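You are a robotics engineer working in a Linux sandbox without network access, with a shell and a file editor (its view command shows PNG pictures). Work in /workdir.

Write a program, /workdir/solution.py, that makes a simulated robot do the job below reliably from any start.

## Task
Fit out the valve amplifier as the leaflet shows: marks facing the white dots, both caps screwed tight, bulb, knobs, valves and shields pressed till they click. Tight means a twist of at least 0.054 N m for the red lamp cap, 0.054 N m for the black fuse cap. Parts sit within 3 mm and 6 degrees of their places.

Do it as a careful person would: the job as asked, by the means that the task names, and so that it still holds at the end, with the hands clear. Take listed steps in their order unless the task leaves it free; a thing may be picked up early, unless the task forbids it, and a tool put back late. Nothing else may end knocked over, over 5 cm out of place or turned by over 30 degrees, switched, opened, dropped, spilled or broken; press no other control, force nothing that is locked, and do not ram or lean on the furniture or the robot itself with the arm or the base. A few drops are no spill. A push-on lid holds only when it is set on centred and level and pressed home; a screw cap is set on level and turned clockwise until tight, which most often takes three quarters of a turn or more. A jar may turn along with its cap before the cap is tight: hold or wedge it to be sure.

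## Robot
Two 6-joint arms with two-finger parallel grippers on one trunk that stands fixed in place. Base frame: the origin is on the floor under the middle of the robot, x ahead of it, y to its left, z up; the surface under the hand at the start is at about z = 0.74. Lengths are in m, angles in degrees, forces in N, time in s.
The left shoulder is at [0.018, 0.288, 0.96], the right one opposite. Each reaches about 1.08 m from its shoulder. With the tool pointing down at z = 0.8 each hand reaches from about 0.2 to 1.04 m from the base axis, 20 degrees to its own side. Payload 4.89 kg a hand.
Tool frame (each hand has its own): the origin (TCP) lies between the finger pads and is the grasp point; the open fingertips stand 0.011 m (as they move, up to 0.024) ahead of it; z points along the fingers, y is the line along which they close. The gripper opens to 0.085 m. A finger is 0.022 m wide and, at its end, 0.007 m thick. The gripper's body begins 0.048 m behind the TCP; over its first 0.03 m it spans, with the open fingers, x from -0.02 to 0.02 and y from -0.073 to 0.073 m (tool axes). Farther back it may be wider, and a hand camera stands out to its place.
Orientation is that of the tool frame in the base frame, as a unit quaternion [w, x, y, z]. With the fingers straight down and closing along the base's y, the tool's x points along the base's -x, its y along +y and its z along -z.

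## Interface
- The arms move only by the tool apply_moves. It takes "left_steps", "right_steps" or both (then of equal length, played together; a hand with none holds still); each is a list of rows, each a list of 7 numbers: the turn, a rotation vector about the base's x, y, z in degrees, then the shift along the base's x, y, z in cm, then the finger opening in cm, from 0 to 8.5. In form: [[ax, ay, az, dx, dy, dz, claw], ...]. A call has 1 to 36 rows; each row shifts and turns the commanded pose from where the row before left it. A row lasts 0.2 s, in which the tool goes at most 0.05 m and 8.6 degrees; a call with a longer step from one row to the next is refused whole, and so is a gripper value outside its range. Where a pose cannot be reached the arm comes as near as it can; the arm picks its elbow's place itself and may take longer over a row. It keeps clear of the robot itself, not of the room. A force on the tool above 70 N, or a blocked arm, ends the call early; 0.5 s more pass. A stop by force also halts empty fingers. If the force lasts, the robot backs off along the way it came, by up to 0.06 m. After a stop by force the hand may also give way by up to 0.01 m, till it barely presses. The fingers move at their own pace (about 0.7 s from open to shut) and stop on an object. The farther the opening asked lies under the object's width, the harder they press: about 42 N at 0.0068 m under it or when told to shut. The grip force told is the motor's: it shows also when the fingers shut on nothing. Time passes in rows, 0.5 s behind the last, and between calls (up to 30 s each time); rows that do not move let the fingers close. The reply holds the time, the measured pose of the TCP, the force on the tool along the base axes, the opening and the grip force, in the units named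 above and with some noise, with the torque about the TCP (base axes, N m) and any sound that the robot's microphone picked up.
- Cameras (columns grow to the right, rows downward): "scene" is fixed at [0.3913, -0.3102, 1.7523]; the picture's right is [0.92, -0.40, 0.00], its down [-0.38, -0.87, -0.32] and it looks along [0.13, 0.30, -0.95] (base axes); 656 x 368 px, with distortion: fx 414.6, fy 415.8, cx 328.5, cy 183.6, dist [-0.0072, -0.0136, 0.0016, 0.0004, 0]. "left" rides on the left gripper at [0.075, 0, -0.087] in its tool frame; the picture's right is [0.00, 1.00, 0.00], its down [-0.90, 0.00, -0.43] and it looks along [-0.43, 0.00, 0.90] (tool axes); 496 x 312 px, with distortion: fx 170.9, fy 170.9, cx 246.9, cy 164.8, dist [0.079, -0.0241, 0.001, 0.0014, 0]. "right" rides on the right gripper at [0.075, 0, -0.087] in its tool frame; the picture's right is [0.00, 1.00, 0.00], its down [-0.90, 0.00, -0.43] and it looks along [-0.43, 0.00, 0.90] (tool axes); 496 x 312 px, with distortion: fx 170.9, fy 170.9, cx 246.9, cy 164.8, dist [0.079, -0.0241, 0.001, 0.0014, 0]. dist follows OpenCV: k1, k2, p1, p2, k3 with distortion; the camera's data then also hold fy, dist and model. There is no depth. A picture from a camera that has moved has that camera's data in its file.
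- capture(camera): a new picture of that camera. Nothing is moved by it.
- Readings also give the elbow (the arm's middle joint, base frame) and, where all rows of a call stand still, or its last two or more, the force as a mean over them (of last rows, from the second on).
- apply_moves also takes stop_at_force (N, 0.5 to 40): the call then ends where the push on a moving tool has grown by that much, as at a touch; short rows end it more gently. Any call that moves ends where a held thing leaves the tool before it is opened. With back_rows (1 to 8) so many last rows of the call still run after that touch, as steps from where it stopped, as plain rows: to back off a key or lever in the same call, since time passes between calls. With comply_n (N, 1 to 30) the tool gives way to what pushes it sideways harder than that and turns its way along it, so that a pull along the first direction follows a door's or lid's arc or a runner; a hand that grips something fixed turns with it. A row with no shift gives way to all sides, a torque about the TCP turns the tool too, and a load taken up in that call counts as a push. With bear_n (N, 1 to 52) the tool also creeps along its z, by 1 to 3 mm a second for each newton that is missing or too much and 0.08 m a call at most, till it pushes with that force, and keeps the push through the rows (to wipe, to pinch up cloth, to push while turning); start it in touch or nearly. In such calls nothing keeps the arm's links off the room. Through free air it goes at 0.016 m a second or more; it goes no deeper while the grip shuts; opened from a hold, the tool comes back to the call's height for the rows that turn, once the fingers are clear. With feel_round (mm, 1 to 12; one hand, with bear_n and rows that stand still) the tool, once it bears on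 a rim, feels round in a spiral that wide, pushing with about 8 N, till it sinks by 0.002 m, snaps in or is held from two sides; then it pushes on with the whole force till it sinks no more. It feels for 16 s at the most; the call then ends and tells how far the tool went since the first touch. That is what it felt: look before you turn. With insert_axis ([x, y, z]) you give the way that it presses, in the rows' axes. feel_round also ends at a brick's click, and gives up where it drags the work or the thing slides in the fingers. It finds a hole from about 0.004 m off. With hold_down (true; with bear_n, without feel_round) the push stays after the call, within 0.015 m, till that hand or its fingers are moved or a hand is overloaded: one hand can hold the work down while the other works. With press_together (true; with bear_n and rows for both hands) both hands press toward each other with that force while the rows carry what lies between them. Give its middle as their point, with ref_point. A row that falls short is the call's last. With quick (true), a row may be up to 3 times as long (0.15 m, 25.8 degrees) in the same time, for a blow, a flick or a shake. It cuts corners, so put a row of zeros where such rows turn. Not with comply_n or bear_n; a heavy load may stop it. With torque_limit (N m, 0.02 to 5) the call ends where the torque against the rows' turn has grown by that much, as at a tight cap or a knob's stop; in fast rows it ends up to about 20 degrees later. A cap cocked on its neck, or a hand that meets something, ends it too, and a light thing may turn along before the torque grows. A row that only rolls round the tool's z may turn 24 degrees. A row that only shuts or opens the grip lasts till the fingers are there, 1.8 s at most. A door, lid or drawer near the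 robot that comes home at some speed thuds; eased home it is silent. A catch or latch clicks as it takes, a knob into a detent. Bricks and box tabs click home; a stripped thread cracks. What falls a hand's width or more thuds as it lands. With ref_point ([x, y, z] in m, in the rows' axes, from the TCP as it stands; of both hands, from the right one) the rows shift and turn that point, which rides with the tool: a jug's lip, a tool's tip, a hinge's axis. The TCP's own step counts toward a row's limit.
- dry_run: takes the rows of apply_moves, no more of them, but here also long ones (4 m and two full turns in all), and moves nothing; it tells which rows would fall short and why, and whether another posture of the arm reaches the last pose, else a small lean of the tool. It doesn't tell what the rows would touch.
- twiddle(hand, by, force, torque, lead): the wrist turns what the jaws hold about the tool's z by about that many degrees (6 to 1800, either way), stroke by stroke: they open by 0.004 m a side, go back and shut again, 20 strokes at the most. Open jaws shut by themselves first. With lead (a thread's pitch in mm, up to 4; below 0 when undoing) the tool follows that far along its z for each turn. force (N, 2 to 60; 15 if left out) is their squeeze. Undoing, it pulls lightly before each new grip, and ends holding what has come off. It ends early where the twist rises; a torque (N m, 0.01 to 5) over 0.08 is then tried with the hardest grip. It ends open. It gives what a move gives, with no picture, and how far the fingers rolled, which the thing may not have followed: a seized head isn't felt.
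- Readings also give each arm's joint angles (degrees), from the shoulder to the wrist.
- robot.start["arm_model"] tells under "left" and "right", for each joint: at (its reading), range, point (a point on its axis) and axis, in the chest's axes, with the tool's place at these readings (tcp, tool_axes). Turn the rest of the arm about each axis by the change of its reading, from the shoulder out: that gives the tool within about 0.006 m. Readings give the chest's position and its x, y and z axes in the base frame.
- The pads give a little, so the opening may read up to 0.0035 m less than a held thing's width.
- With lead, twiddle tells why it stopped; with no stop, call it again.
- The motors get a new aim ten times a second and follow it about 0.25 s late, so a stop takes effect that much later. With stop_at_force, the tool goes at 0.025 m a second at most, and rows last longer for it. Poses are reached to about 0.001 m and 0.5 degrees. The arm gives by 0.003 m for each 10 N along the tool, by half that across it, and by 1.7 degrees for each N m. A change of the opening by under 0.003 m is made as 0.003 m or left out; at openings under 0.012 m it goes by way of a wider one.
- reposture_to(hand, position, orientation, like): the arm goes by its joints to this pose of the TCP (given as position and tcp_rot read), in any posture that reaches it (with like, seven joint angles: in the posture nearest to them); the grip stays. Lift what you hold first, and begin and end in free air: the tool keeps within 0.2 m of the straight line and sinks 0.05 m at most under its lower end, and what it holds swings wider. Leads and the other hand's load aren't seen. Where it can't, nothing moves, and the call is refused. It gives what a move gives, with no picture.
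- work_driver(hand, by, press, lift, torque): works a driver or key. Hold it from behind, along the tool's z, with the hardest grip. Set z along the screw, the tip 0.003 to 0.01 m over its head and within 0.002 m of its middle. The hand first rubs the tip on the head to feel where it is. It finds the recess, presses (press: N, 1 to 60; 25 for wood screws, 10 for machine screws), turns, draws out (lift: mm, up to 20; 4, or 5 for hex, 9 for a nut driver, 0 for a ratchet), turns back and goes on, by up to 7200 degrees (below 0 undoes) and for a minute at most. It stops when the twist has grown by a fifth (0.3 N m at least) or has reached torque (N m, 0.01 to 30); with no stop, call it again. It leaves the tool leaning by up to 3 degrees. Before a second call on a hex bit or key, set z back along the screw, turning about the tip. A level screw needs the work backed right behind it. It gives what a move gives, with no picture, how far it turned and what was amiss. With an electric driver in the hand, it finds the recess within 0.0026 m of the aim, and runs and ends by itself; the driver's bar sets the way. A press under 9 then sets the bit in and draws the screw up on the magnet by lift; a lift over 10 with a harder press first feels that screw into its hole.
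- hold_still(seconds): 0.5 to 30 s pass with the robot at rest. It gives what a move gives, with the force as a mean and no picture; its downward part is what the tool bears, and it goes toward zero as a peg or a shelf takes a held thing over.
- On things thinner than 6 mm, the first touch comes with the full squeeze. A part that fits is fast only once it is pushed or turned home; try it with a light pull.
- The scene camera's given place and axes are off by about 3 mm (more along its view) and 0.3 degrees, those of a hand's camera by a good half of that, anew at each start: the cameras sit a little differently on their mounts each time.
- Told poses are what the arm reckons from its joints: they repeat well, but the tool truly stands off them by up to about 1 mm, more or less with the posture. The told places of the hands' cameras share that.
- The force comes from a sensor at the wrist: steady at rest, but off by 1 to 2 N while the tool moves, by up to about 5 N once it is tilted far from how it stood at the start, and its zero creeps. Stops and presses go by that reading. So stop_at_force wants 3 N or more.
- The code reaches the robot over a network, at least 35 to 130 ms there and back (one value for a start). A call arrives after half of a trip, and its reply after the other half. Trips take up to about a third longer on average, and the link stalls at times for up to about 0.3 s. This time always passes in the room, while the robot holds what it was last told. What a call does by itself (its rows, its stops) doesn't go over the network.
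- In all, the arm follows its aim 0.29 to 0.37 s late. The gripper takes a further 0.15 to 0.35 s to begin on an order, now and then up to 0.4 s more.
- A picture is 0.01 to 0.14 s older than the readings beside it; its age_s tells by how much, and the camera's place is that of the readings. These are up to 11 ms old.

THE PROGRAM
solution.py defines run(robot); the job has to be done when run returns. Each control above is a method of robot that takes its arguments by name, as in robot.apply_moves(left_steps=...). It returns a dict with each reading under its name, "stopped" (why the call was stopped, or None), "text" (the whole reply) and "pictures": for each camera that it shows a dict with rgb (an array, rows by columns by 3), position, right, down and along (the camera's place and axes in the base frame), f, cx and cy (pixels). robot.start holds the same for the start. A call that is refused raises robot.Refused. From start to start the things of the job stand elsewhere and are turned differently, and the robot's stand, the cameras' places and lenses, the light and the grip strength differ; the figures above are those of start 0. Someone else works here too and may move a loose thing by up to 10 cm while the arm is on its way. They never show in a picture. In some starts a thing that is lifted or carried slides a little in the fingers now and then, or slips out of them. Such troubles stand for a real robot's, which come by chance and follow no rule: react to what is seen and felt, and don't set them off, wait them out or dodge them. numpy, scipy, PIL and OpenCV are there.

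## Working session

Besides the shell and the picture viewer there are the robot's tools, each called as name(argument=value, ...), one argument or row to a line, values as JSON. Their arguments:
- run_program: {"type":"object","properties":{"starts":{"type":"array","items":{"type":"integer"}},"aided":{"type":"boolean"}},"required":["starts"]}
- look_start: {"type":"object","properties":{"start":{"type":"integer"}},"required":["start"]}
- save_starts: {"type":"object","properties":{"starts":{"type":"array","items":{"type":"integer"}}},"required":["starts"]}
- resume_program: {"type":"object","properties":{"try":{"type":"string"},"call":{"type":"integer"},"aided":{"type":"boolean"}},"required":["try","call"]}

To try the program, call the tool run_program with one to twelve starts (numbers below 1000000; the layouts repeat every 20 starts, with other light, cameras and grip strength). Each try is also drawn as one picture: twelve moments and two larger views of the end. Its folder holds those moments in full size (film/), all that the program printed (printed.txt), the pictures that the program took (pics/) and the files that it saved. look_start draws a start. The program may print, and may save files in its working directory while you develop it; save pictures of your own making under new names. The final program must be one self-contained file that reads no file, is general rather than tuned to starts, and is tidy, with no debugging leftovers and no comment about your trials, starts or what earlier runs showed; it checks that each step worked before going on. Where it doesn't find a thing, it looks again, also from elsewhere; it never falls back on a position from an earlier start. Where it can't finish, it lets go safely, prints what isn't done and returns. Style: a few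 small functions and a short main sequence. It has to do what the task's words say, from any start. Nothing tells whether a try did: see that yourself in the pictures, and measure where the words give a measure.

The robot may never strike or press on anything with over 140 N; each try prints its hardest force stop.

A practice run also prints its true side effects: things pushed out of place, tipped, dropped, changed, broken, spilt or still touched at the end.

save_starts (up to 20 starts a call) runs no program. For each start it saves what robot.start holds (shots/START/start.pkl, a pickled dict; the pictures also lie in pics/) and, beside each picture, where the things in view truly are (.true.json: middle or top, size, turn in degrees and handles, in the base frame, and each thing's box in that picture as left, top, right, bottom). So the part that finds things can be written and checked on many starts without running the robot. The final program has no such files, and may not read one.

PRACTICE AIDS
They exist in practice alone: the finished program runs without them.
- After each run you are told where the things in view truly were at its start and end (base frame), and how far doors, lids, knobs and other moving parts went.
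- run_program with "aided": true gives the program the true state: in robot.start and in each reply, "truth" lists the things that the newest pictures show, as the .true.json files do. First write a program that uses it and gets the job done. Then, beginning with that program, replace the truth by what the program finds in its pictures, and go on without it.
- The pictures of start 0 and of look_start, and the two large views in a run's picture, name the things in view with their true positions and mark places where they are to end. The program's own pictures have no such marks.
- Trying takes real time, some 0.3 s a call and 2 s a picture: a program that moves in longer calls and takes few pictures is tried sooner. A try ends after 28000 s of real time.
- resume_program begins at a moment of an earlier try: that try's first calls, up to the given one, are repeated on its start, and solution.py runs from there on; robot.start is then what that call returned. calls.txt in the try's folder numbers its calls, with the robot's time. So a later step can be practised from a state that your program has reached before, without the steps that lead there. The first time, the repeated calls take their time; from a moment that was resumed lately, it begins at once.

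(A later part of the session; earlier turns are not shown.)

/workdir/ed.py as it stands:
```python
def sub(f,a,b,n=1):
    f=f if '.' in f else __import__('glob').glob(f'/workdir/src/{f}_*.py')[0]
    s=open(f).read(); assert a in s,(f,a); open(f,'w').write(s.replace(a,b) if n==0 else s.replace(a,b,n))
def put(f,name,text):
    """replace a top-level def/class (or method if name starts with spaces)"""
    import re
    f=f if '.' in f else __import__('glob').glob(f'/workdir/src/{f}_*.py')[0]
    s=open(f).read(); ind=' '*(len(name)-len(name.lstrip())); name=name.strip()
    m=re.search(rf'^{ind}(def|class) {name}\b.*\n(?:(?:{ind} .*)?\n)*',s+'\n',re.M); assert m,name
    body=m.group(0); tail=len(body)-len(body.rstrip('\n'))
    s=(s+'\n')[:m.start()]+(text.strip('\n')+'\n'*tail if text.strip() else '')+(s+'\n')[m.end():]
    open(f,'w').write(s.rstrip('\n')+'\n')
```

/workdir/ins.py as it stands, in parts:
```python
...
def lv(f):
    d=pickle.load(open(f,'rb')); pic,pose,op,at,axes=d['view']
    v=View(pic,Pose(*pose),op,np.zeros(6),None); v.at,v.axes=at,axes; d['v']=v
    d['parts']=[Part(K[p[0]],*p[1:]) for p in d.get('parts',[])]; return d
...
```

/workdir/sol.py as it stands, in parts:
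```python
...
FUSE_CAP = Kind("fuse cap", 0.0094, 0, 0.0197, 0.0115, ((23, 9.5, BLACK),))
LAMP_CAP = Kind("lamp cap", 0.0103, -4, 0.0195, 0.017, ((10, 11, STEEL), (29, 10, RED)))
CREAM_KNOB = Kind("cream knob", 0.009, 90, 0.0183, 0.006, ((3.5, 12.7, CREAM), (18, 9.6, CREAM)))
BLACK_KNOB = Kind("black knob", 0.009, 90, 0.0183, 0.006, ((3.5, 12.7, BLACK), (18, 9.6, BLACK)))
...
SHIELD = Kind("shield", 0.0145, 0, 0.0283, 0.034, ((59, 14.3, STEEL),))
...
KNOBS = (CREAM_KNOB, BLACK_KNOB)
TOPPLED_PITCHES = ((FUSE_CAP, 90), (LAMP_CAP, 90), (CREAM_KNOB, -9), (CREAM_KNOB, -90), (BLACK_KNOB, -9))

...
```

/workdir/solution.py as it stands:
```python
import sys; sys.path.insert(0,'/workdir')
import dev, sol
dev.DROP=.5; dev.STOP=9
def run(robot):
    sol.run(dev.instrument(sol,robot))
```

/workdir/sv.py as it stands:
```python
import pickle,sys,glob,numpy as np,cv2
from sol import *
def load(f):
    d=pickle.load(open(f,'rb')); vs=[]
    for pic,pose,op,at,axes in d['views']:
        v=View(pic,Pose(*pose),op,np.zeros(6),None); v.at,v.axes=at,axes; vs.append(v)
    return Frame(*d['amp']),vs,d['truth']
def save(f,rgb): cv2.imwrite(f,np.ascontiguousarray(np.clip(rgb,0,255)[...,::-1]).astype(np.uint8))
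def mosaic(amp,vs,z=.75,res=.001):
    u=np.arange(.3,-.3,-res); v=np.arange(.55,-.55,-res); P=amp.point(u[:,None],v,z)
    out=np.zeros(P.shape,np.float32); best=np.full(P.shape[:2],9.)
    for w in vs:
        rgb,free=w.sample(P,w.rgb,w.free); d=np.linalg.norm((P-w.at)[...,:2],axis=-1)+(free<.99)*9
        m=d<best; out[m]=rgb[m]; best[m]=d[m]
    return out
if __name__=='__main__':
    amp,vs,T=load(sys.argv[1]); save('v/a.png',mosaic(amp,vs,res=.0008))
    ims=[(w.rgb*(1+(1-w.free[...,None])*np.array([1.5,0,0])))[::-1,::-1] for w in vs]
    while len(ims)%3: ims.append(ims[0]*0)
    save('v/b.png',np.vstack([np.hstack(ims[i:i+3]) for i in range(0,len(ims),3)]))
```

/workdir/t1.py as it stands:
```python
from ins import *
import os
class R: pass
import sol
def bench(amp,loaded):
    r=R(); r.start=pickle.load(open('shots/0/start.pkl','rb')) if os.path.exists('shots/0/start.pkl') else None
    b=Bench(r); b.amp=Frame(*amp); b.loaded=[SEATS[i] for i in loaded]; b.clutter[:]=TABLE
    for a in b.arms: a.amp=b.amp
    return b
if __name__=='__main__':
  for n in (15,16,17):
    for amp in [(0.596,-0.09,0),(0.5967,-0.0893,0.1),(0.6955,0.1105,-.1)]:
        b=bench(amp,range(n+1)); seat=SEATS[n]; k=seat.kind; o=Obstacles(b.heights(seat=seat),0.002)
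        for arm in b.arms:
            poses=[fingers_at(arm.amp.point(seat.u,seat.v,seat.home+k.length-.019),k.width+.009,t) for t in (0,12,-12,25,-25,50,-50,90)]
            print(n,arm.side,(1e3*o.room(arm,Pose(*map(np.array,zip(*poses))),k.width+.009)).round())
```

```bash
cd /workdir; grep -v '^  #' runs/023_start65/log.txt | cut -c1-190 | sed -n '/small valve/,$p' | grep -v '^INSPECT\|^   ' | tail -120 | head -110
```

```text
STAYS 117 True [0.4 0.1 0.2 0.3 0.1 0.1 0.2]
PICK right shield [ 0.441 -0.089] h135 fit0.90 yaw135 tilt45 open42.6
HELD shield 28.3 [28.9  0.  43.8]
DROP shield row 21/31 [0.548, -0.0606, 0.9205]  
SET shield r in4.5
SAYS Trouble: the arm was stopped on its way: test drop call 1209
LANDED [([0.596, 0.034, 0.82], 0), ([0.561, -0.023, 0.819], 180), ([0.53, -0.069, 0.816], 64)]
ONDECK shield [ 0.533 -0.068] h-178 fit0.99 DECK (array([  2.9,   1.1, -10.2]), 64)
LANDED [([0.596, 0.034, 0.82], 0), ([0.561, -0.023, 0.819], 180), ([0.53, -0.069, 0.816], 64)]
LANDED [([0.596, 0.034, 0.82], 0), ([0.561, -0.023, 0.819], 180), ([0.53, -0.069, 0.816], 64)]
STAYS 120 True [0.4 0.1 0.3 0.3 0.2 0.2 0.3]
PICK right shield [ 0.533 -0.068] h-178 fit0.99 DECK yaw-178 tilt25 open42.6
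HELD shield 28.3 [38.2  0.  44.7]
LAY shield
PICK right shield [ 0.42  -0.101] h-177 fit0.90 yaw-177 tilt38 open42.6
HELD shield 28.3 [31.3 -0.  39.4]
SET shield r in4.5 touch[ 0.5 -0.5 54.9]T(-0,0,54,179)
SAYS Trouble: the shield is the wrong way round call 1253
LAY shield
STAYS 124 True [0.3 0.1 0.1 0.4 0.4 0.4 0.5]
PICK right shield [ 0.439 -0.092] h89 fit0.91 yaw89 tilt38 open42.6
HELD shield 28.1 [31.4 -0.  40.1]
SET shield r in4.5 touch[ 0.5  0.2 10.2]T(-0,1,12,0) bear6[0.7 0.6 9.8]T(-0,1,11,1) feel6[ 0.9 -1.6  9.7]T(-0,-1,11,0) feel6[3.2 2.2 9.4]T(2,3,11,1)
SAYS Trouble: the shield does not go in call 1287
LAY shield
STAYS 127 True [0.3 2.8 0.2 0.2 0.5 0.2 0.3 0.4]
PICK right shield [ 0.443 -0.091] h-179 fit0.90 yaw-179 tilt38 open42.6
HELD shield 28.3 [31.  0. 39.]
SET shield r in4.5 touch[-0.  -0.4 10.1]T(-0,0,13,1) bear6[-0.1  0.1  9.6]T(-0,0,13,1) feel6[ 1.4 -0.1  9.8]T(1,0,13,1) feel6[ 7.3 -4.   9.4]T(7,-4,13,8)
SAYS Trouble: the shield does not go in call 1322
LAY shield
ONDECK shield [ 0.561 -0.011] h-105 fit0.99 DECK (array([ -4.9,   7. , -13.2]), 180)
STAYS 130 True [0.3 3.1 0.1 0.1 0.3 0.1 0.2 0.2]
ROLL shield [ 0.561 -0.011] h-105 fit0.99 DECK
TIPS shield touch -31.0 
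ONDECK shield [ 0.575 -0.031] h130 fit0.99 DECK (array([ -2.5,   4.6, -16.2]), 149)
ROLL shield [ 0.575 -0.031] h130 fit0.99 DECK
TIPS shield touch -1.6 
ONDECK shield [ 0.589 -0.046] h133 fit0.99 DECK (array([-7.9, -2.6, -6.2]), 109)
PICK right shield [ 0.589 -0.046] h133 fit0.99 DECK yaw313 tilt0 open42.6
HELD shield 28.8 [-15.8   0.   20.8]
LAY shield
PICK right shield [ 0.442 -0.159] h91 fit0.90 yaw91 tilt38 open42.6
HELD shield 28.1 [31.5  0.  39.2]
SET shield r in4.5 free[ 0.8 -0.3 -0.5]T(-0,0,1,0) bear6[ 0.8 -0.3 -0.6]T(-1,0,1,0)
PRESS shield bear15 [ 1.   0.  -2.2]  T(-0,0,1,0)
PRESS shield bear22 [  0.5  -0.2 -13. ] * T(-0,0,0,0)
DONE shield
FIT 15 rectifier call 1392 t 3500.8
STAYS 138 True [0.4 0.3 0.2 0.3 0.3 0.1 0.2 0.3]
PICK left rectifier [0.386 0.124] h-53 fit0.90 yaw-53 tilt0 open46.6
HELD rectifier 32.9 [35.4 -0.   8. ]
LAY rectifier
PICK left rectifier [ 0.428 -0.19 ] h91 fit0.93 yaw91 tilt45 open46.6
HELD rectifier 32.9 [46.1  0.  56.5]
DROP rectifier row 21/28 [0.5705, -0.2085, 0.9161]  
SET rectifier l in10.0
SAYS Trouble: the arm was stopped on its way: test drop call 1427
LANDED [([0.586, -0.189, 0.813], 80)]
ONDECK rectifier [ 0.589 -0.185] h-173 fit0.99 DECK (array([ 2.6,  3.5, -5.3]), 80)
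LANDED [([0.586, -0.189, 0.813], 80)]
LANDED [([0.586, -0.189, 0.813], 80)]
STAYS 142 True [0.2 0.1 0.2 0.1 0.2 0.6 0.3]
PICK right rectifier [ 0.589 -0.185] h-173 fit0.99 DECK yaw7 tilt0 open46.6
HELD rectifier 32.4 [-46.8  -0.   19. ]
LAY rectifier
PICK right rectifier [ 0.425 -0.186] h-45 fit0.92 yaw-45 tilt0 open46.6
HELD rectifier 32.9 [46.2  0.   7.8]
LAY rectifier
PICK right rectifier [ 0.427 -0.188] h137 fit0.93 yaw137 tilt45 open46.6
HELD rectifier 32.9 [45.5  0.  57.7]
SET rectifier r in10.0 touch[-0.8  3.8  9.1]*T(-0,4,13,0) touch[ 0.4 -0.   9.9]T(-0,0,10,0) bear13[ 2.2 -0.3  5.5]T(1,0,6,1)
STAYS 146 True [0.4 0.2 0.2 0.2 0.5 0.4 0.5 0.5]
STRIPE 147 hand0 None [(85.0, 1)]
STRIPE 148 hand60 None [(85.0, 1)]
STRIPE 149 hand120 None [(85.0, 1)]
STRIPE 150 hand-60 81.8 [(85.0, 1)]
STRIPE 151 hand0 -177.2 [(-176.0, 0)]
STRIPE 152 hand-3 179.7 [(-179.0, 0)]
TIPS rectifier bear15 -19.8 
TIPS rectifier bear22 -24.6 *
DONE rectifier
FIT 16 power valve call 1518 t 3776.7
STAYS 153 True [0.2 0.1 0.1 0.  0.3 0.1 0.1 0.2]
PICK left power valve [0.376 0.061] h-61 fit0.78 yaw-61 tilt0 open46.0
HELD power valve 31.6 [40.9 -0.   7.4]
LAY power valve
PICK left power valve [ 0.441 -0.009] h135 fit0.82 yaw135 tilt38 open46.0
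HELD power valve 28.3 [47.1  0.  47.7]
SET power valve l in10.0 touch[ 0.9  3.9 11.7]*T(1,4,13,0) touch[0.2 0.1 9.9]T(-0,0,10,1) bear13[0.5 0.  6.6]T(-0,1,7,0)
STAYS 156 True [0.1 0.2 0.1 0.2 0.  0.4 0.1 0.1]
STRIPE 157 hand0 None [(107.0, 0)]
STRIPE 158 hand60 None [(107.0, 0)]
STRIPE 159 hand120 None [(107.0, 0)]
STRIPE 160 hand-60 106.4 [(107.0, 0)]
STRIPE 161 hand0 -179.2 [(-179.0, 1)]
TIPS power valve bear15 -20.1 
TIPS power valve bear22 -24.7 *
DONE power valve
FIT 17 power valve call 1580 t 3900.9
STAYS 162 True [0.  0.2 0.1 0.2 0.1 1.3 0.2 0. ]
SURVEY 1 weak: []
SURVEY 1 weak: []
SAYS Trouble: no power valve could be picked up call 1652
STAYS 169 True [0.2 0.2 0.2 0.1 0.1 0.6 0.3 0.2]
SAYS Trouble: no power valve could be picked up call 1656
STAYS 170 True [0.1 0.1 0.1 0.1 0.1 0.7 0.2 0.1]
SAYS Trouble: no power valve could be picked up call 1660
STAYS 171 True [0.1 0.1 0.1 0.1 0.1 1.  0.3 0.2]
SAYS Trouble: no power valve could be picked up call 1664
```

```bash
cd /workdir && grep -v '^  #' runs/023_start65/log.txt | cut -c1-200 | grep -v '^INSPECT\|^   \|^STAYS' | sed -n '/^FIT 11/,/^FIT 13/p' | head -60; ls runs/023_start65 | head -30; cat runs/023_start65/printed.txt | tail -5
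```

```text
FIT 11 small valve call 712 t 1826.6
ROLL small valve [0.656 0.139] h-105 fit0.85
SAYS Trouble: the small valve is out of reach call 718
PICK left small valve [0.653 0.13 ] h-97 fit0.74 yaw-7 tilt14 open61.0
SAYS Trouble: the fingers did not find the small valve call 734
PICK left small valve [0.662 0.137] h-101 fit0.76 yaw-11 tilt0 open67.0
HELD small valve 52.8 [ 5.3 26.5 11.2]
LAY small valve
DROP small valve row 18/28 [0.4633, -0.0665, 0.8802] heard: thud 
SAYS Trouble: the arm was stopped on its way: test drop call 749
LANDED [([0.596, -0.012, 0.818], 0), ([0.596, 0.034, 0.818], 0), ([0.448, -0.03, 0.751], 90)]
LANDED [([0.596, -0.012, 0.818], 0), ([0.596, 0.034, 0.818], 0), ([0.448, -0.03, 0.751], 90)]
LANDED [([0.596, -0.012, 0.818], 0), ([0.596, 0.034, 0.818], 0), ([0.448, -0.03, 0.751], 90)]
PICK right small valve [ 0.447 -0.03 ] h-3 fit0.88 yaw-3 tilt0 open34.8
HELD small valve 20.8 [26.6 -0.  15.3]
LAY small valve
PICK right small valve [ 0.44  -0.086] h179 fit0.89 yaw179 tilt38 open34.8
HELD small valve 20.8 [23.4 -0.  38.9]
SET small valve r in4.3 touch[-0.9  4.1  7. ]*T(-1,5,7,1) touch[0.4 0.1 5.9]T(-0,1,6,1) bear17[ 0.9  0.1 -0.5]*T(-0,0,0,0)
DONE small valve
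FIT 12 shield call 801 t 2032.1
PICK right shield [ 0.463 -0.263] h33 fit0.89 yaw33 tilt0 open42.6
HELD shield 28.1 [29.5 -0.   9.4]
LAY shield
DROP shield row 22/24 [0.4414, -0.0913, 0.8041]  
SAYS Trouble: the arm was stopped on its way: test drop call 816
LANDED [([0.683, -0.379, 0.755], 90), ([0.45, -0.061, 0.755], 90), ([0.52, -0.45, 0.754], 90)]
LANDED [([0.683, -0.379, 0.755], 90), ([0.45, -0.061, 0.755], 90), ([0.52, -0.45, 0.754], 90)]
LANDED [([0.683, -0.379, 0.755], 90), ([0.45, -0.061, 0.755], 90), ([0.52, -0.45, 0.754], 90)]
PICK right shield [ 0.681 -0.376] h167 fit0.90 yaw347 tilt0 open42.6
HELD shield 28.8 [-29.9  -0.    9.9]
LAY shield
PICK right shield [ 0.442 -0.135] h-179 fit0.89 yaw-179 tilt38 open42.6
HELD shield 28.8 [31.1  0.  38.7]
SET shield r in4.5 touch[ 0.4 -0.  -0.3]T(-0,1,1,0) bear6[ 0.4  0.1 -0.4]T(-0,1,1,0)
PRESS shield bear15 [ 1.1  0.1 -1.8]  T(-0,1,1,0)
PRESS shield bear22 [  1.2   0.  -11. ]  T(-0,0,1,0)
PRESS shield bear30 [  1.4  -0.3 -25.3] * T(-0,0,0,0)
DONE shield
FIT 13 shield call 870 t 2180.8
calls.txt
deck_003.pkl
deck_004.pkl
deck_007.pkl
deck_009.pkl
deck_012.pkl
deck_015.pkl
deck_019.pkl
deck_022.pkl
deck_025.pkl
deck_028.pkl
deck_031.pkl
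deck_034.pkl
deck_037.pkl
deck_045.pkl
deck_048.pkl
deck_051.pkl
deck_056.pkl
deck_059.pkl
deck_062.pkl
deck_065.pkl
deck_068.pkl
deck_071.pkl
deck_074.pkl
deck_077.pkl
deck_081.pkl
deck_084.pkl
deck_087.pkl
deck_090.pkl
deck_093.pkl
Trouble: the fingers did not find the bulb
Trouble: the small valve is out of reach
Trouble: the fingers did not find the small valve
Trouble: the fingers did not find the shield
Not done: shield, power valve
```

```bash
cd /workdir && cat t5.py; cat ins.py | head -40; grep -v '^  #' runs/023_start70/log.txt | cut -c1-200 | grep -A25 'DROP shield row 7/26' | head -50
```

```text
from t1 import *
def try_(s,ns,kind):
    for n in ns:
        d=lv(f'runs/022_start{s}/insp_{n:03d}.pkl'); b=bench(d['amp'],d['loaded']); v=d['v']
        v.free[:]=1; v.hide(v.pose.at + box @ v.pose.axes.T for box in gripper_boxes(round(v.opening, 3))[:9])
        b.leaflet=Frame(b.amp.x+.19,b.amp.y,0); b.dropped=[K[kind]]
        b.plan.mat=lambda:np.ones(CELLS,np.uint8)
        b.take_in([v],v.at,.11)
        print(s,n,[(p.kind.name,p.middle[:2].round(3).tolist(),round(float(p.heading)),p.pitch,round(float(p.fit),2),'*'*any(p is q for q in b.parts)) for p in b.candidates if p.kind.name==kind and p.fit>.6],[(np.round(t['centre'],3).tolist(),t['tilt'],t['yaw']) for t in d['truth'] if kind.split()[0] in t['name'] and kind.split()[1] in t['name'] and np.hypot(*(t['centre']-v.at)[:2])<.12])
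if __name__=="__main__": exec(sys.argv[1])
from sv import *
K={k.kind.name:k.kind for k in SEATS}
def lv(f):
    d=pickle.load(open(f,'rb')); pic,pose,op,at,axes=d['view']
    v=View(pic,Pose(*pose),op,np.zeros(6),None); v.at,v.axes=at,axes; d['v']=v
    d['parts']=[Part(K[p[0]],*p[1:]) for p in d.get('parts',[])]; return d
def crop(v,p,res=.0004,m=.012):
    a=np.arange(-p.kind.length/2-m,p.kind.length/2+m,res); c=np.arange(-p.kind.radius-.006,p.kind.radius+.006,res)
    P=p.middle+a[None,:,None]*level(p.heading)+c[:,None,None]*level(p.heading+90)
    im=cv2.remap(v.rgb,v.project(P).astype(np.float32),None,cv2.INTER_CUBIC); return (im*110/np.median(im[[0,1,-2,-1]])).clip(0,255)
def sheet(ims,cols,f='v/a.png'):
    h,w=max(i.shape[0] for i in ims),max(i.shape[1] for i in ims)
    ims=[np.pad(i,((0,h+2-i.shape[0]),(0,w+2-i.shape[1]),(0,0))) for i in ims]
    while len(ims)%cols: ims.append(ims[0]*0)
    save(f,np.vstack([np.hstack(ims[i:i+cols]) for i in range(0,len(ims),cols)]))
if __name__=='__main__':
    ims=[]
    for f in sorted(glob.glob(sys.argv[1]+'/insp*.pkl')):
        d=lv(f)
        for p in d['parts']:
            if p.kind.name in sys.argv[2].split(','):
                im=np.ascontiguousarray(crop(d['v'],p)); cv2.putText(im,f.split('start')[1].replace('/insp_',':')[:-4]+f' h{p.heading:.0f}',(2,10),0,.35,(255,255,0),1); ims.append(im)
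    sheet(ims[:int(sys.argv[4]) if len(sys.argv)>4 else 99],int(sys.argv[3]))
DROP shield row 7/26 [0.548, -0.2477, 0.9123] heard: thud 
SET shield r in4.5
SAYS Trouble: the arm was stopped on its way: test drop call 899
LANDED [([0.696, 0.034, 0.82], 0), ([0.5, -0.131, 0.755], 90), ([0.582, -0.298, 0.769], 0)]
LANDED [([0.696, 0.034, 0.82], 0), ([0.5, -0.131, 0.755], 90), ([0.582, -0.298, 0.769], 0)]
INSPECT 71 shield [ 0.548 -0.248] h0 fit1.00 -> 
LANDED [([0.696, 0.034, 0.82], 0), ([0.5, -0.131, 0.755], 90), ([0.582, -0.298, 0.769], 0)]
STAYS 72 True [0.3 0.2 0.1 0.2 0.4 0.2 0.2 0.3]
SURVEY 4 weak: []
INSPECT 73 shield [ 0.498 -0.129] h35 fit0.93 -> shield [ 0.498 -0.13 ] h35 fit0.89 err[-1.9  1.2] yaw-55.0
PICK right shield [ 0.498 -0.13 ] h35 fit0.89 yaw35 tilt38 open42.6
HELD shield 28.3 [31.4 -0.  39.4]
SET shield r in4.5 free[-0.2 -0.1 -0.3]T(-0,0,1,1) bear6[-0.2 -0.1 -0.4]T(-0,0,1,1)
PRESS shield bear15 [ 0.1  0.  -0.6]  T(-0,1,0,1)
PRESS shield bear22 [ 0.3  0.  -1.8] * T(-0,0,0,0)
DONE shield
FIT 14 shield call 953 t 2207.6
STAYS 74 True [0.1 0.1 0.  0.  0.3 0.2 0.1 0.2]
SURVEY 3 weak: []
SURVEY 3 weak: []
SAYS Trouble: no shield could be picked up call 1013
STAYS 75 True [0.2 0.1 0.2 0.2 0.3 0.2 0.1 0.1]
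SAYS Trouble: no shield could be picked up call 1017
STAYS 76 True [0.3 0.  0.1 0.1 0.3 0.1 0.1 0.2]
SAYS Trouble: no shield could be picked up call 1021
STAYS 77 True [0.3 0.1 0.1 0.2 0.5 0.1 0.2 0.2]
```

```bash
cd /workdir && cat dev.py; cat mk.sh
```

```text
import re,sys,pickle,numpy as np,time,traceback,os
np.set_printoptions(precision=4,suppress=True,linewidth=170,legacy='1.25')
LOG=None; STOP=2; DROP=0; RNG=np.random.default_rng()
def log(*a):
    print(*a,file=LOG or sys.stdout)
def extra(t): 
    t=' | '.join(l for l in t.split('\n') if not re.match(r'(time|left_|right_|chest|left joints|right joints)',l))
    t=re.sub(r'; the commanded pose [^|]*','',t)
    t=re.sub(r'stopped in row (\d+) \(\w+ hand\):',r'row\1',t)
    return t.replace('the force on the tool changed by as much as was asked','FSTOP').replace('it sank and bears again, or is held from two sides','SANK')
class Spy:
    def __init__(s,r):
        global LOG
        LOG=open('log.txt','w',buffering=1)
        s.r=r; s.start=r.start; s.Refused=r.Refused; s.truth=r.start.get('truth'); s.n=0; s.t=0; s.drop=False; s.watch=0
    def __getattr__(s,name):
        def f(**k):
            if name=='apply_moves' and s.drop:
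                key=[a for a in k if a.endswith('steps')][0]; rows=[list(r) for r in k[key]]; s.drop=False
                j=int(RNG.integers(1,min(33,len(rows))+1)); rows=rows[:j+3]+[[0]*6+rows[-1][6:]]*max(0,j+3-len(rows)); w=rows[-1][6]
                for r in rows[j-1:]: r[6]=w+1.2
                y=s.r.apply_moves(**{key:rows}); s.n+=1
                x=s.r.apply_moves(**{key:[[0]*6+[w]]*2}); x={**x,'stopped':'test drop'}; s.watch=3
                log('DROP',s.what,f'row {j}/{len(k[key])}',y[key[:-5]+'position'],extra(y['text']),extra(x['text']))
            else: x=getattr(s.r,name)(**k)
            if name=='capture' and s.watch and x.get('truth'):
                s.watch-=1; log('LANDED',[(t['centre'].round(3).tolist(),t['tilt']) for t in map(lambda t:{**t,'centre':np.array(t['centre'])},x['truth']) if t['name']==NAMES[s.what]])
            s.n+=1; s.t=x.get('time',s.t)
            if 'truth' in x: s.truth=x['truth']
            if name=='capture': log(f'  #{s.n} pic',k['camera'],*([list(x),x['text']] if s.n<5 else [])); return x
            if name=='twiddle': log('TWIST',k['torque'],extra(x['text'])[:70],[q for q in x if q[:4] not in('left','righ')] if 'rolled' not in ''.join(x) else '')
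            if name=='dry_run': log('  dry',x['text']); return x
            h=k.get('hand') or ('left' if 'left_steps' in k else 'right')
            o={a:b for a,b in k.items() if not a.endswith('steps') and a not in('hand','insert_axis')}
            log(f'  #{s.n}',h[0].upper(),len(k.get(h+'_steps',[])),o or '','t',x['time'],x[h+'_position'],'F',x[h+'_wrist_force'],'w',x[h+'_gripper_width'],x[h+'_grip_force'],extra(x['text']))
            return x
        return f
NAMES={'fuse':'mains fuse','rectifier':'rectifier valve','power valve':'power valve','small valve':'small valve','shield':'valve shield','lamp cap':'red lamp cap','fuse cap':'black fuse cap','bulb':'pilot bulb','black knob':'black amplifier knob','cream knob':'cream amplifier knob'}
def instrument(S,robot):
    """logs what the program's steps do"""
    spy=Spy(robot); mm=lambda a:(np.asarray(a)*1e3).round(1); st=dict(views=[],n=0)
    def P(p): return f'{p.kind.name} {p.middle[:2].round(3)} h{p.heading:.0f} fit{p.fit:.2f}'+(' wood' if p.in_wood else '')+(f' PITCH{p.pitch}' if p.toppled else '')+' DECK'*bool(p.on_deck)
    def tr(kind,at):
        ts=[t for t in spy.truth or [] if t['name']==NAMES[kind.name] and np.hypot(*(t['centre']-at)[:2])<.02]
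        return min(ts,key=lambda t:np.hypot(*(t['centre']-at)[:2])) if ts else None
    def hook(owner,name,pre=None,post=None):
        f=getattr(owner,name,None)
        if not f: return
        def g(*a,**k):
            if pre: pre(*a,**k)
            r=f(*a,**k)
            if post: post(r,*a,**k)
            return r
        setattr(owner,name,g)
    def keep(tag,v,**k):
        st['n']+=1; pickle.dump(dict(view=(v.picture,tuple(v.pose),v.opening,v.at,v.axes),truth=spy.truth,call=spy.n,**k),open(f'{tag}_{st["n"]:03d}.pkl','wb'))
    def look(v,arm): st['last']=v
    mv=S.Arm.move
    def move(a,*p,**k):
        if len(p)>1 and a.held and RNG.random()<DROP and not st.get('dropped')==id(st.get('seat')): spy.drop=True; spy.what=a.held.part.kind.name; st['dropped']=id(st.get('seat'))
        return mv(a,*p,**k)
    S.Arm.move=move
    hook(S.Arm,'look',post=look)
    hook(S,'calibrate',post=lambda r,b,a:(st.update(b=b),log('CAL',a.side,np.array(a.amp),mm(a.mount[:3]),np.degrees(a.mount[3:]).round(2))))
    hook(S,'survey',post=lambda r,b,*a:log('SURVEY',len(b.parts),'weak:',[P(p) for p in b.parts if p.fit<.72]))
    def insp(r,b,part,arm=None,reach=0):
        ps=[p for p in b.parts if b.watcher(p)]; o=''
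        for p in ps:
            t=tr(p.kind,p.middle); o+=P(p)+(f' err{mm(p.middle-t["centre"])[:2]} yaw{t["yaw"]}' if t else '')
            if t and p.kind in S.KNOBS: o+=f' markerr {S.wrap(p.heading-t["yaw"]-90):.0f}'
        keep('insp',st['last'],amp=tuple(b.amp),parts=[(p.kind.name,*p[1:]) for p in ps],asked=(part.kind.name,*part[1:]),loaded=[S.SEATS.index(x) for x in b.loaded])
        log('INSPECT',f'{st["n"]}',P(part),'->',o)
    hook(S,'inspect',post=insp)
    hook(S,'pick_up',pre=lambda b,g:log('PICK',g.arm.side,P(g.part),f'yaw{g.pose.yaw:.0f} tilt{g.pose.tilt:.0f} open{mm(g.opening)}'),post=lambda r,b,g:log('HELD',g.part.kind.name,mm(g.arm.width),mm(g.arm.held.foot)))
    def stays(r,b):
        v=st['last']; a=b.worker.amp; keep('deck',v,amp=tuple(a),side=v.arm.side,loaded=[S.SEATS.index(x) for x in b.loaded]); log('STAYS',st['n'],r,np.array([np.linalg.norm(v.project(a.point(*S.DOTS[n]))-p) for n,p in S.find_dots(v,a,.006)]).round(1))
    hook(S,'amplifier_stays',post=stays)
    hook(S,'search_deck',post=lambda r,b,k:[log('ONDECK',P(p),(lambda t:t and (mm(p.middle-t['centre']),t['tilt']))(tr(p.kind,p.middle))) for p in b.parts if p.on_deck])
    hook(S,'lay_aside',pre=lambda b,a:log('LAY',a.held.part.kind.name))
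    hook(S,'roll_free',pre=lambda b,p:log('ROLL',P(p)))
    def true(s,a):
        amp=st['b'].amp; o=np.array([round((amp.x+.004)/.05)*.05-.004+s.u,round((amp.y-.01)/.05)*.05+.01+s.v,0]); t=tr(s.kind,o)
        return f'T({(t["centre"][0]-o[0])*1e3:.0f},{(t["centre"][1]-o[1])*1e3:.0f},{(t["centre"][2]-s.kind.length/2-s.home)*1e3:.0f},{t["tilt"]})' if t else ''
    def mark(r,v,k):
        if k.middle[2]>.78:
            t=tr(k.kind,k.middle); keep('mark',v,knob=(k.kind.name,*k[1:])); log('MARK',st['n'],r and round(r,1),t and t['yaw']+90)
    hook(S,'find_mark',post=mark)
    def foot(a,tag):
        s=st.get('seat'); 
        if s and st.get('setting') and a.held:
            f=a.pose.at+a.axes@a.held.foot; st['setting'].append(f'{tag}{mm(f-a.amp.point(s.u,s.v,s.home))}'+('*' if a.clicked else '')+true(s,a))
        elif s and a.held and tag[:4]=='bear': log('PRESS',s.kind.name,tag,mm(a.pose.at+a.axes@a.held.foot-a.amp.point(s.u,s.v,s.home)),'*'*a.clicked,true(s,a))
        elif s and not a.held: log('TIPS',s.kind.name,tag,mm(a.tips-s.home-s.kind.length),'*'*a.clicked)
    hook(S.Arm,'lower',post=lambda r,a,*x,**k:foot(a,'touch' if r else 'free'))
    hook(S.Arm,'bear',post=lambda r,a,f,**k:foot(a,('feel' if k else 'bear')+str(f)))
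    si=S.set_in
    def set_in(b,a,s,*x):
        st['setting']=[f'{s.kind.name} {a.side[0]} in{mm(s.inside-s.home)}']
        try: return si(b,a,s,*x)
        finally: log('SET',*st.pop('setting'))
    S.set_in=set_in
    hook(S,'find_stripe',post=lambda r,a,s:(keep('stripe',a,seat=S.SEATS.index(s),found=r,amp=tuple(a.arm.amp)),log('STRIPE',st['n'],f'hand{a.pose.yaw:.0f}',r and round(S.wrap(r),1),[(S.wrap(t['yaw']-90),t['tilt']) for t in spy.truth or [] if 'valve' in t['name'] and np.hypot(*(t['centre']-a.arm.amp.point(s.u,s.v))[:2])<.01])))
    hook(S,'see_to',pre=lambda b,s:(st.update(seat=s),log('FIT',S.SEATS.index(s),s.kind.name,'call',spy.n,'t',spy.t)),post=lambda r,b,s:log('DONE' if r else 'FAILED',s.kind.name))
    def say(*a):
        log('SAYS',*a,'call',spy.n)
        if 'way round' not in a[0] and 'test drop' not in a[0] and a[0] not in st.setdefault('said',[]) and (len(st['said'])<4 or a[0][:4]!='Trou'): print(*a); st['said'].append(a[0])
    S.print=say
    ft=S.see_to
    def fit(b,s):
        if st.get('bad',0)>=STOP: return False
        r=ft(b,s); st['bad']=st.get('bad',0)+(not r); return r
    S.see_to=fit
    return spy
#!/bin/bash
cat /workdir/src/[0-9]*.py > /workdir/sol.py
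```

```bash
cd /workdir && python3 - <<'E'
from ed import *
sub('2',"TOPPLED_PITCHES = ((FUSE_CAP, 90), (LAMP_CAP, 90), (CREAM_KNOB, -9), (CREAM_KNOB, -90), (BLACK_KNOB, -9))","TOPPLED_PITCHES = ((FUSE_CAP, 90), (LAMP_CAP, 90), (SHIELD, 90), (CREAM_KNOB, -9), (CREAM_KNOB, -90), (BLACK_KNOB, -9))")
E
./mk.sh; sed -i 's/runs\/022_start{s}/runs\/{s}/; s/kind.split()\[1\]/kind.split()[-1]/' t5.py; grep -v '^  #' runs/023_start67/log.txt | cut -c1-200 | grep -A6 'DROP shield' | head -30; python3 t5.py "try_('023_start70',[71],'shield')"; python3 - <<'E'
from ins import *
d=lv('runs/023_start70/insp_071.pkl'); save('v/a.png',cv2.resize(d['v'].rgb,None,fx=2,fy=2))
E
```

```text
DROP shield row 1/36 [0.4226, 0.1111, 0.8749]  
SET shield r in4.5
SAYS Trouble: the arm was stopped on its way: test drop call 1484
LANDED [([0.458, 0.119, 0.755], 90), ([0.384, 0.014, 0.755], 90), ([0.863, -0.185, 0.755], 90)]
LANDED [([0.458, 0.119, 0.755], 90), ([0.384, 0.014, 0.755], 90), ([0.863, -0.185, 0.755], 90)]
INSPECT 121 shield [0.423 0.111] h0 fit1.00 -> 
LANDED [([0.458, 0.119, 0.755], 90), ([0.384, 0.014, 0.755], 90), ([0.863, -0.185, 0.755], 90)]
--
DROP shield row 14/23 [0.5298, 0.1419, 0.9163]  
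SET shield l in4.5
SAYS Trouble: the arm was stopped on its way: test drop call 1535
LANDED [([0.596, 0.234, 0.82], 0), ([0.427, 0.089, 0.755], 90), ([0.863, -0.185, 0.755], 90)]
LANDED [([0.596, 0.234, 0.82], 0), ([0.427, 0.089, 0.755], 90), ([0.863, -0.185, 0.755], 90)]
INSPECT 126 shield [0.53  0.142] h0 fit1.00 -> 
LANDED [([0.596, 0.234, 0.82], 0), ([0.427, 0.089, 0.755], 90), ([0.863, -0.185, 0.755], 90)]
023_start70 71 [] [([0.582, -0.298, 0.769], 0, -46.0)]
```

View /workdir/v/a.png

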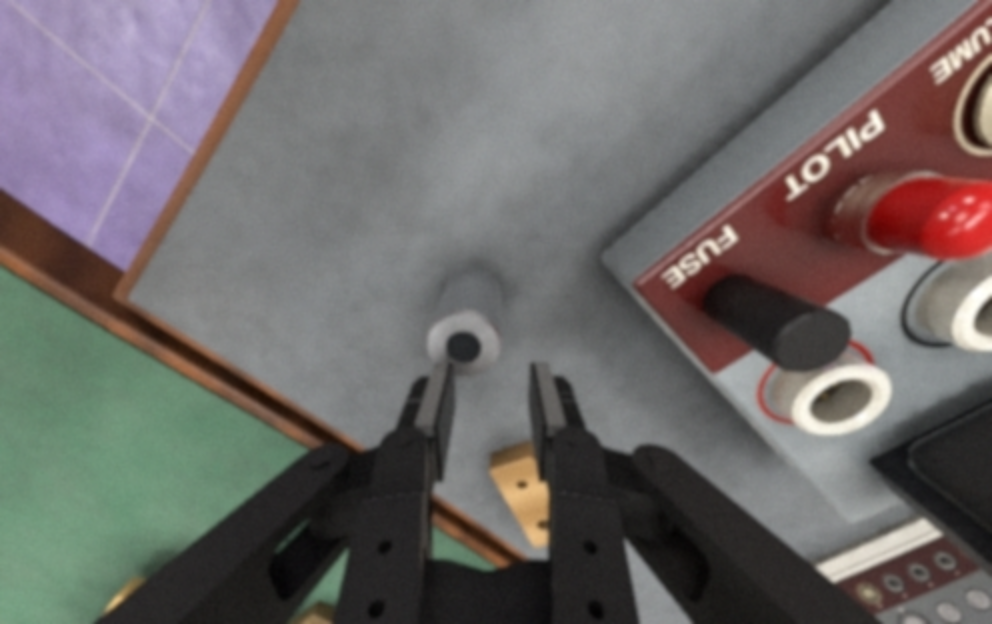

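```bash
cd /workdir && python3 - <<'E'
from ed import *
sub('2',"(LAMP_CAP, 90), (SHIELD, 90), ","(LAMP_CAP, 90), ")
E
./mk.sh; cp sol.py solution.py; cp sol.py sol_v1.py
```

```text
(no output)
```

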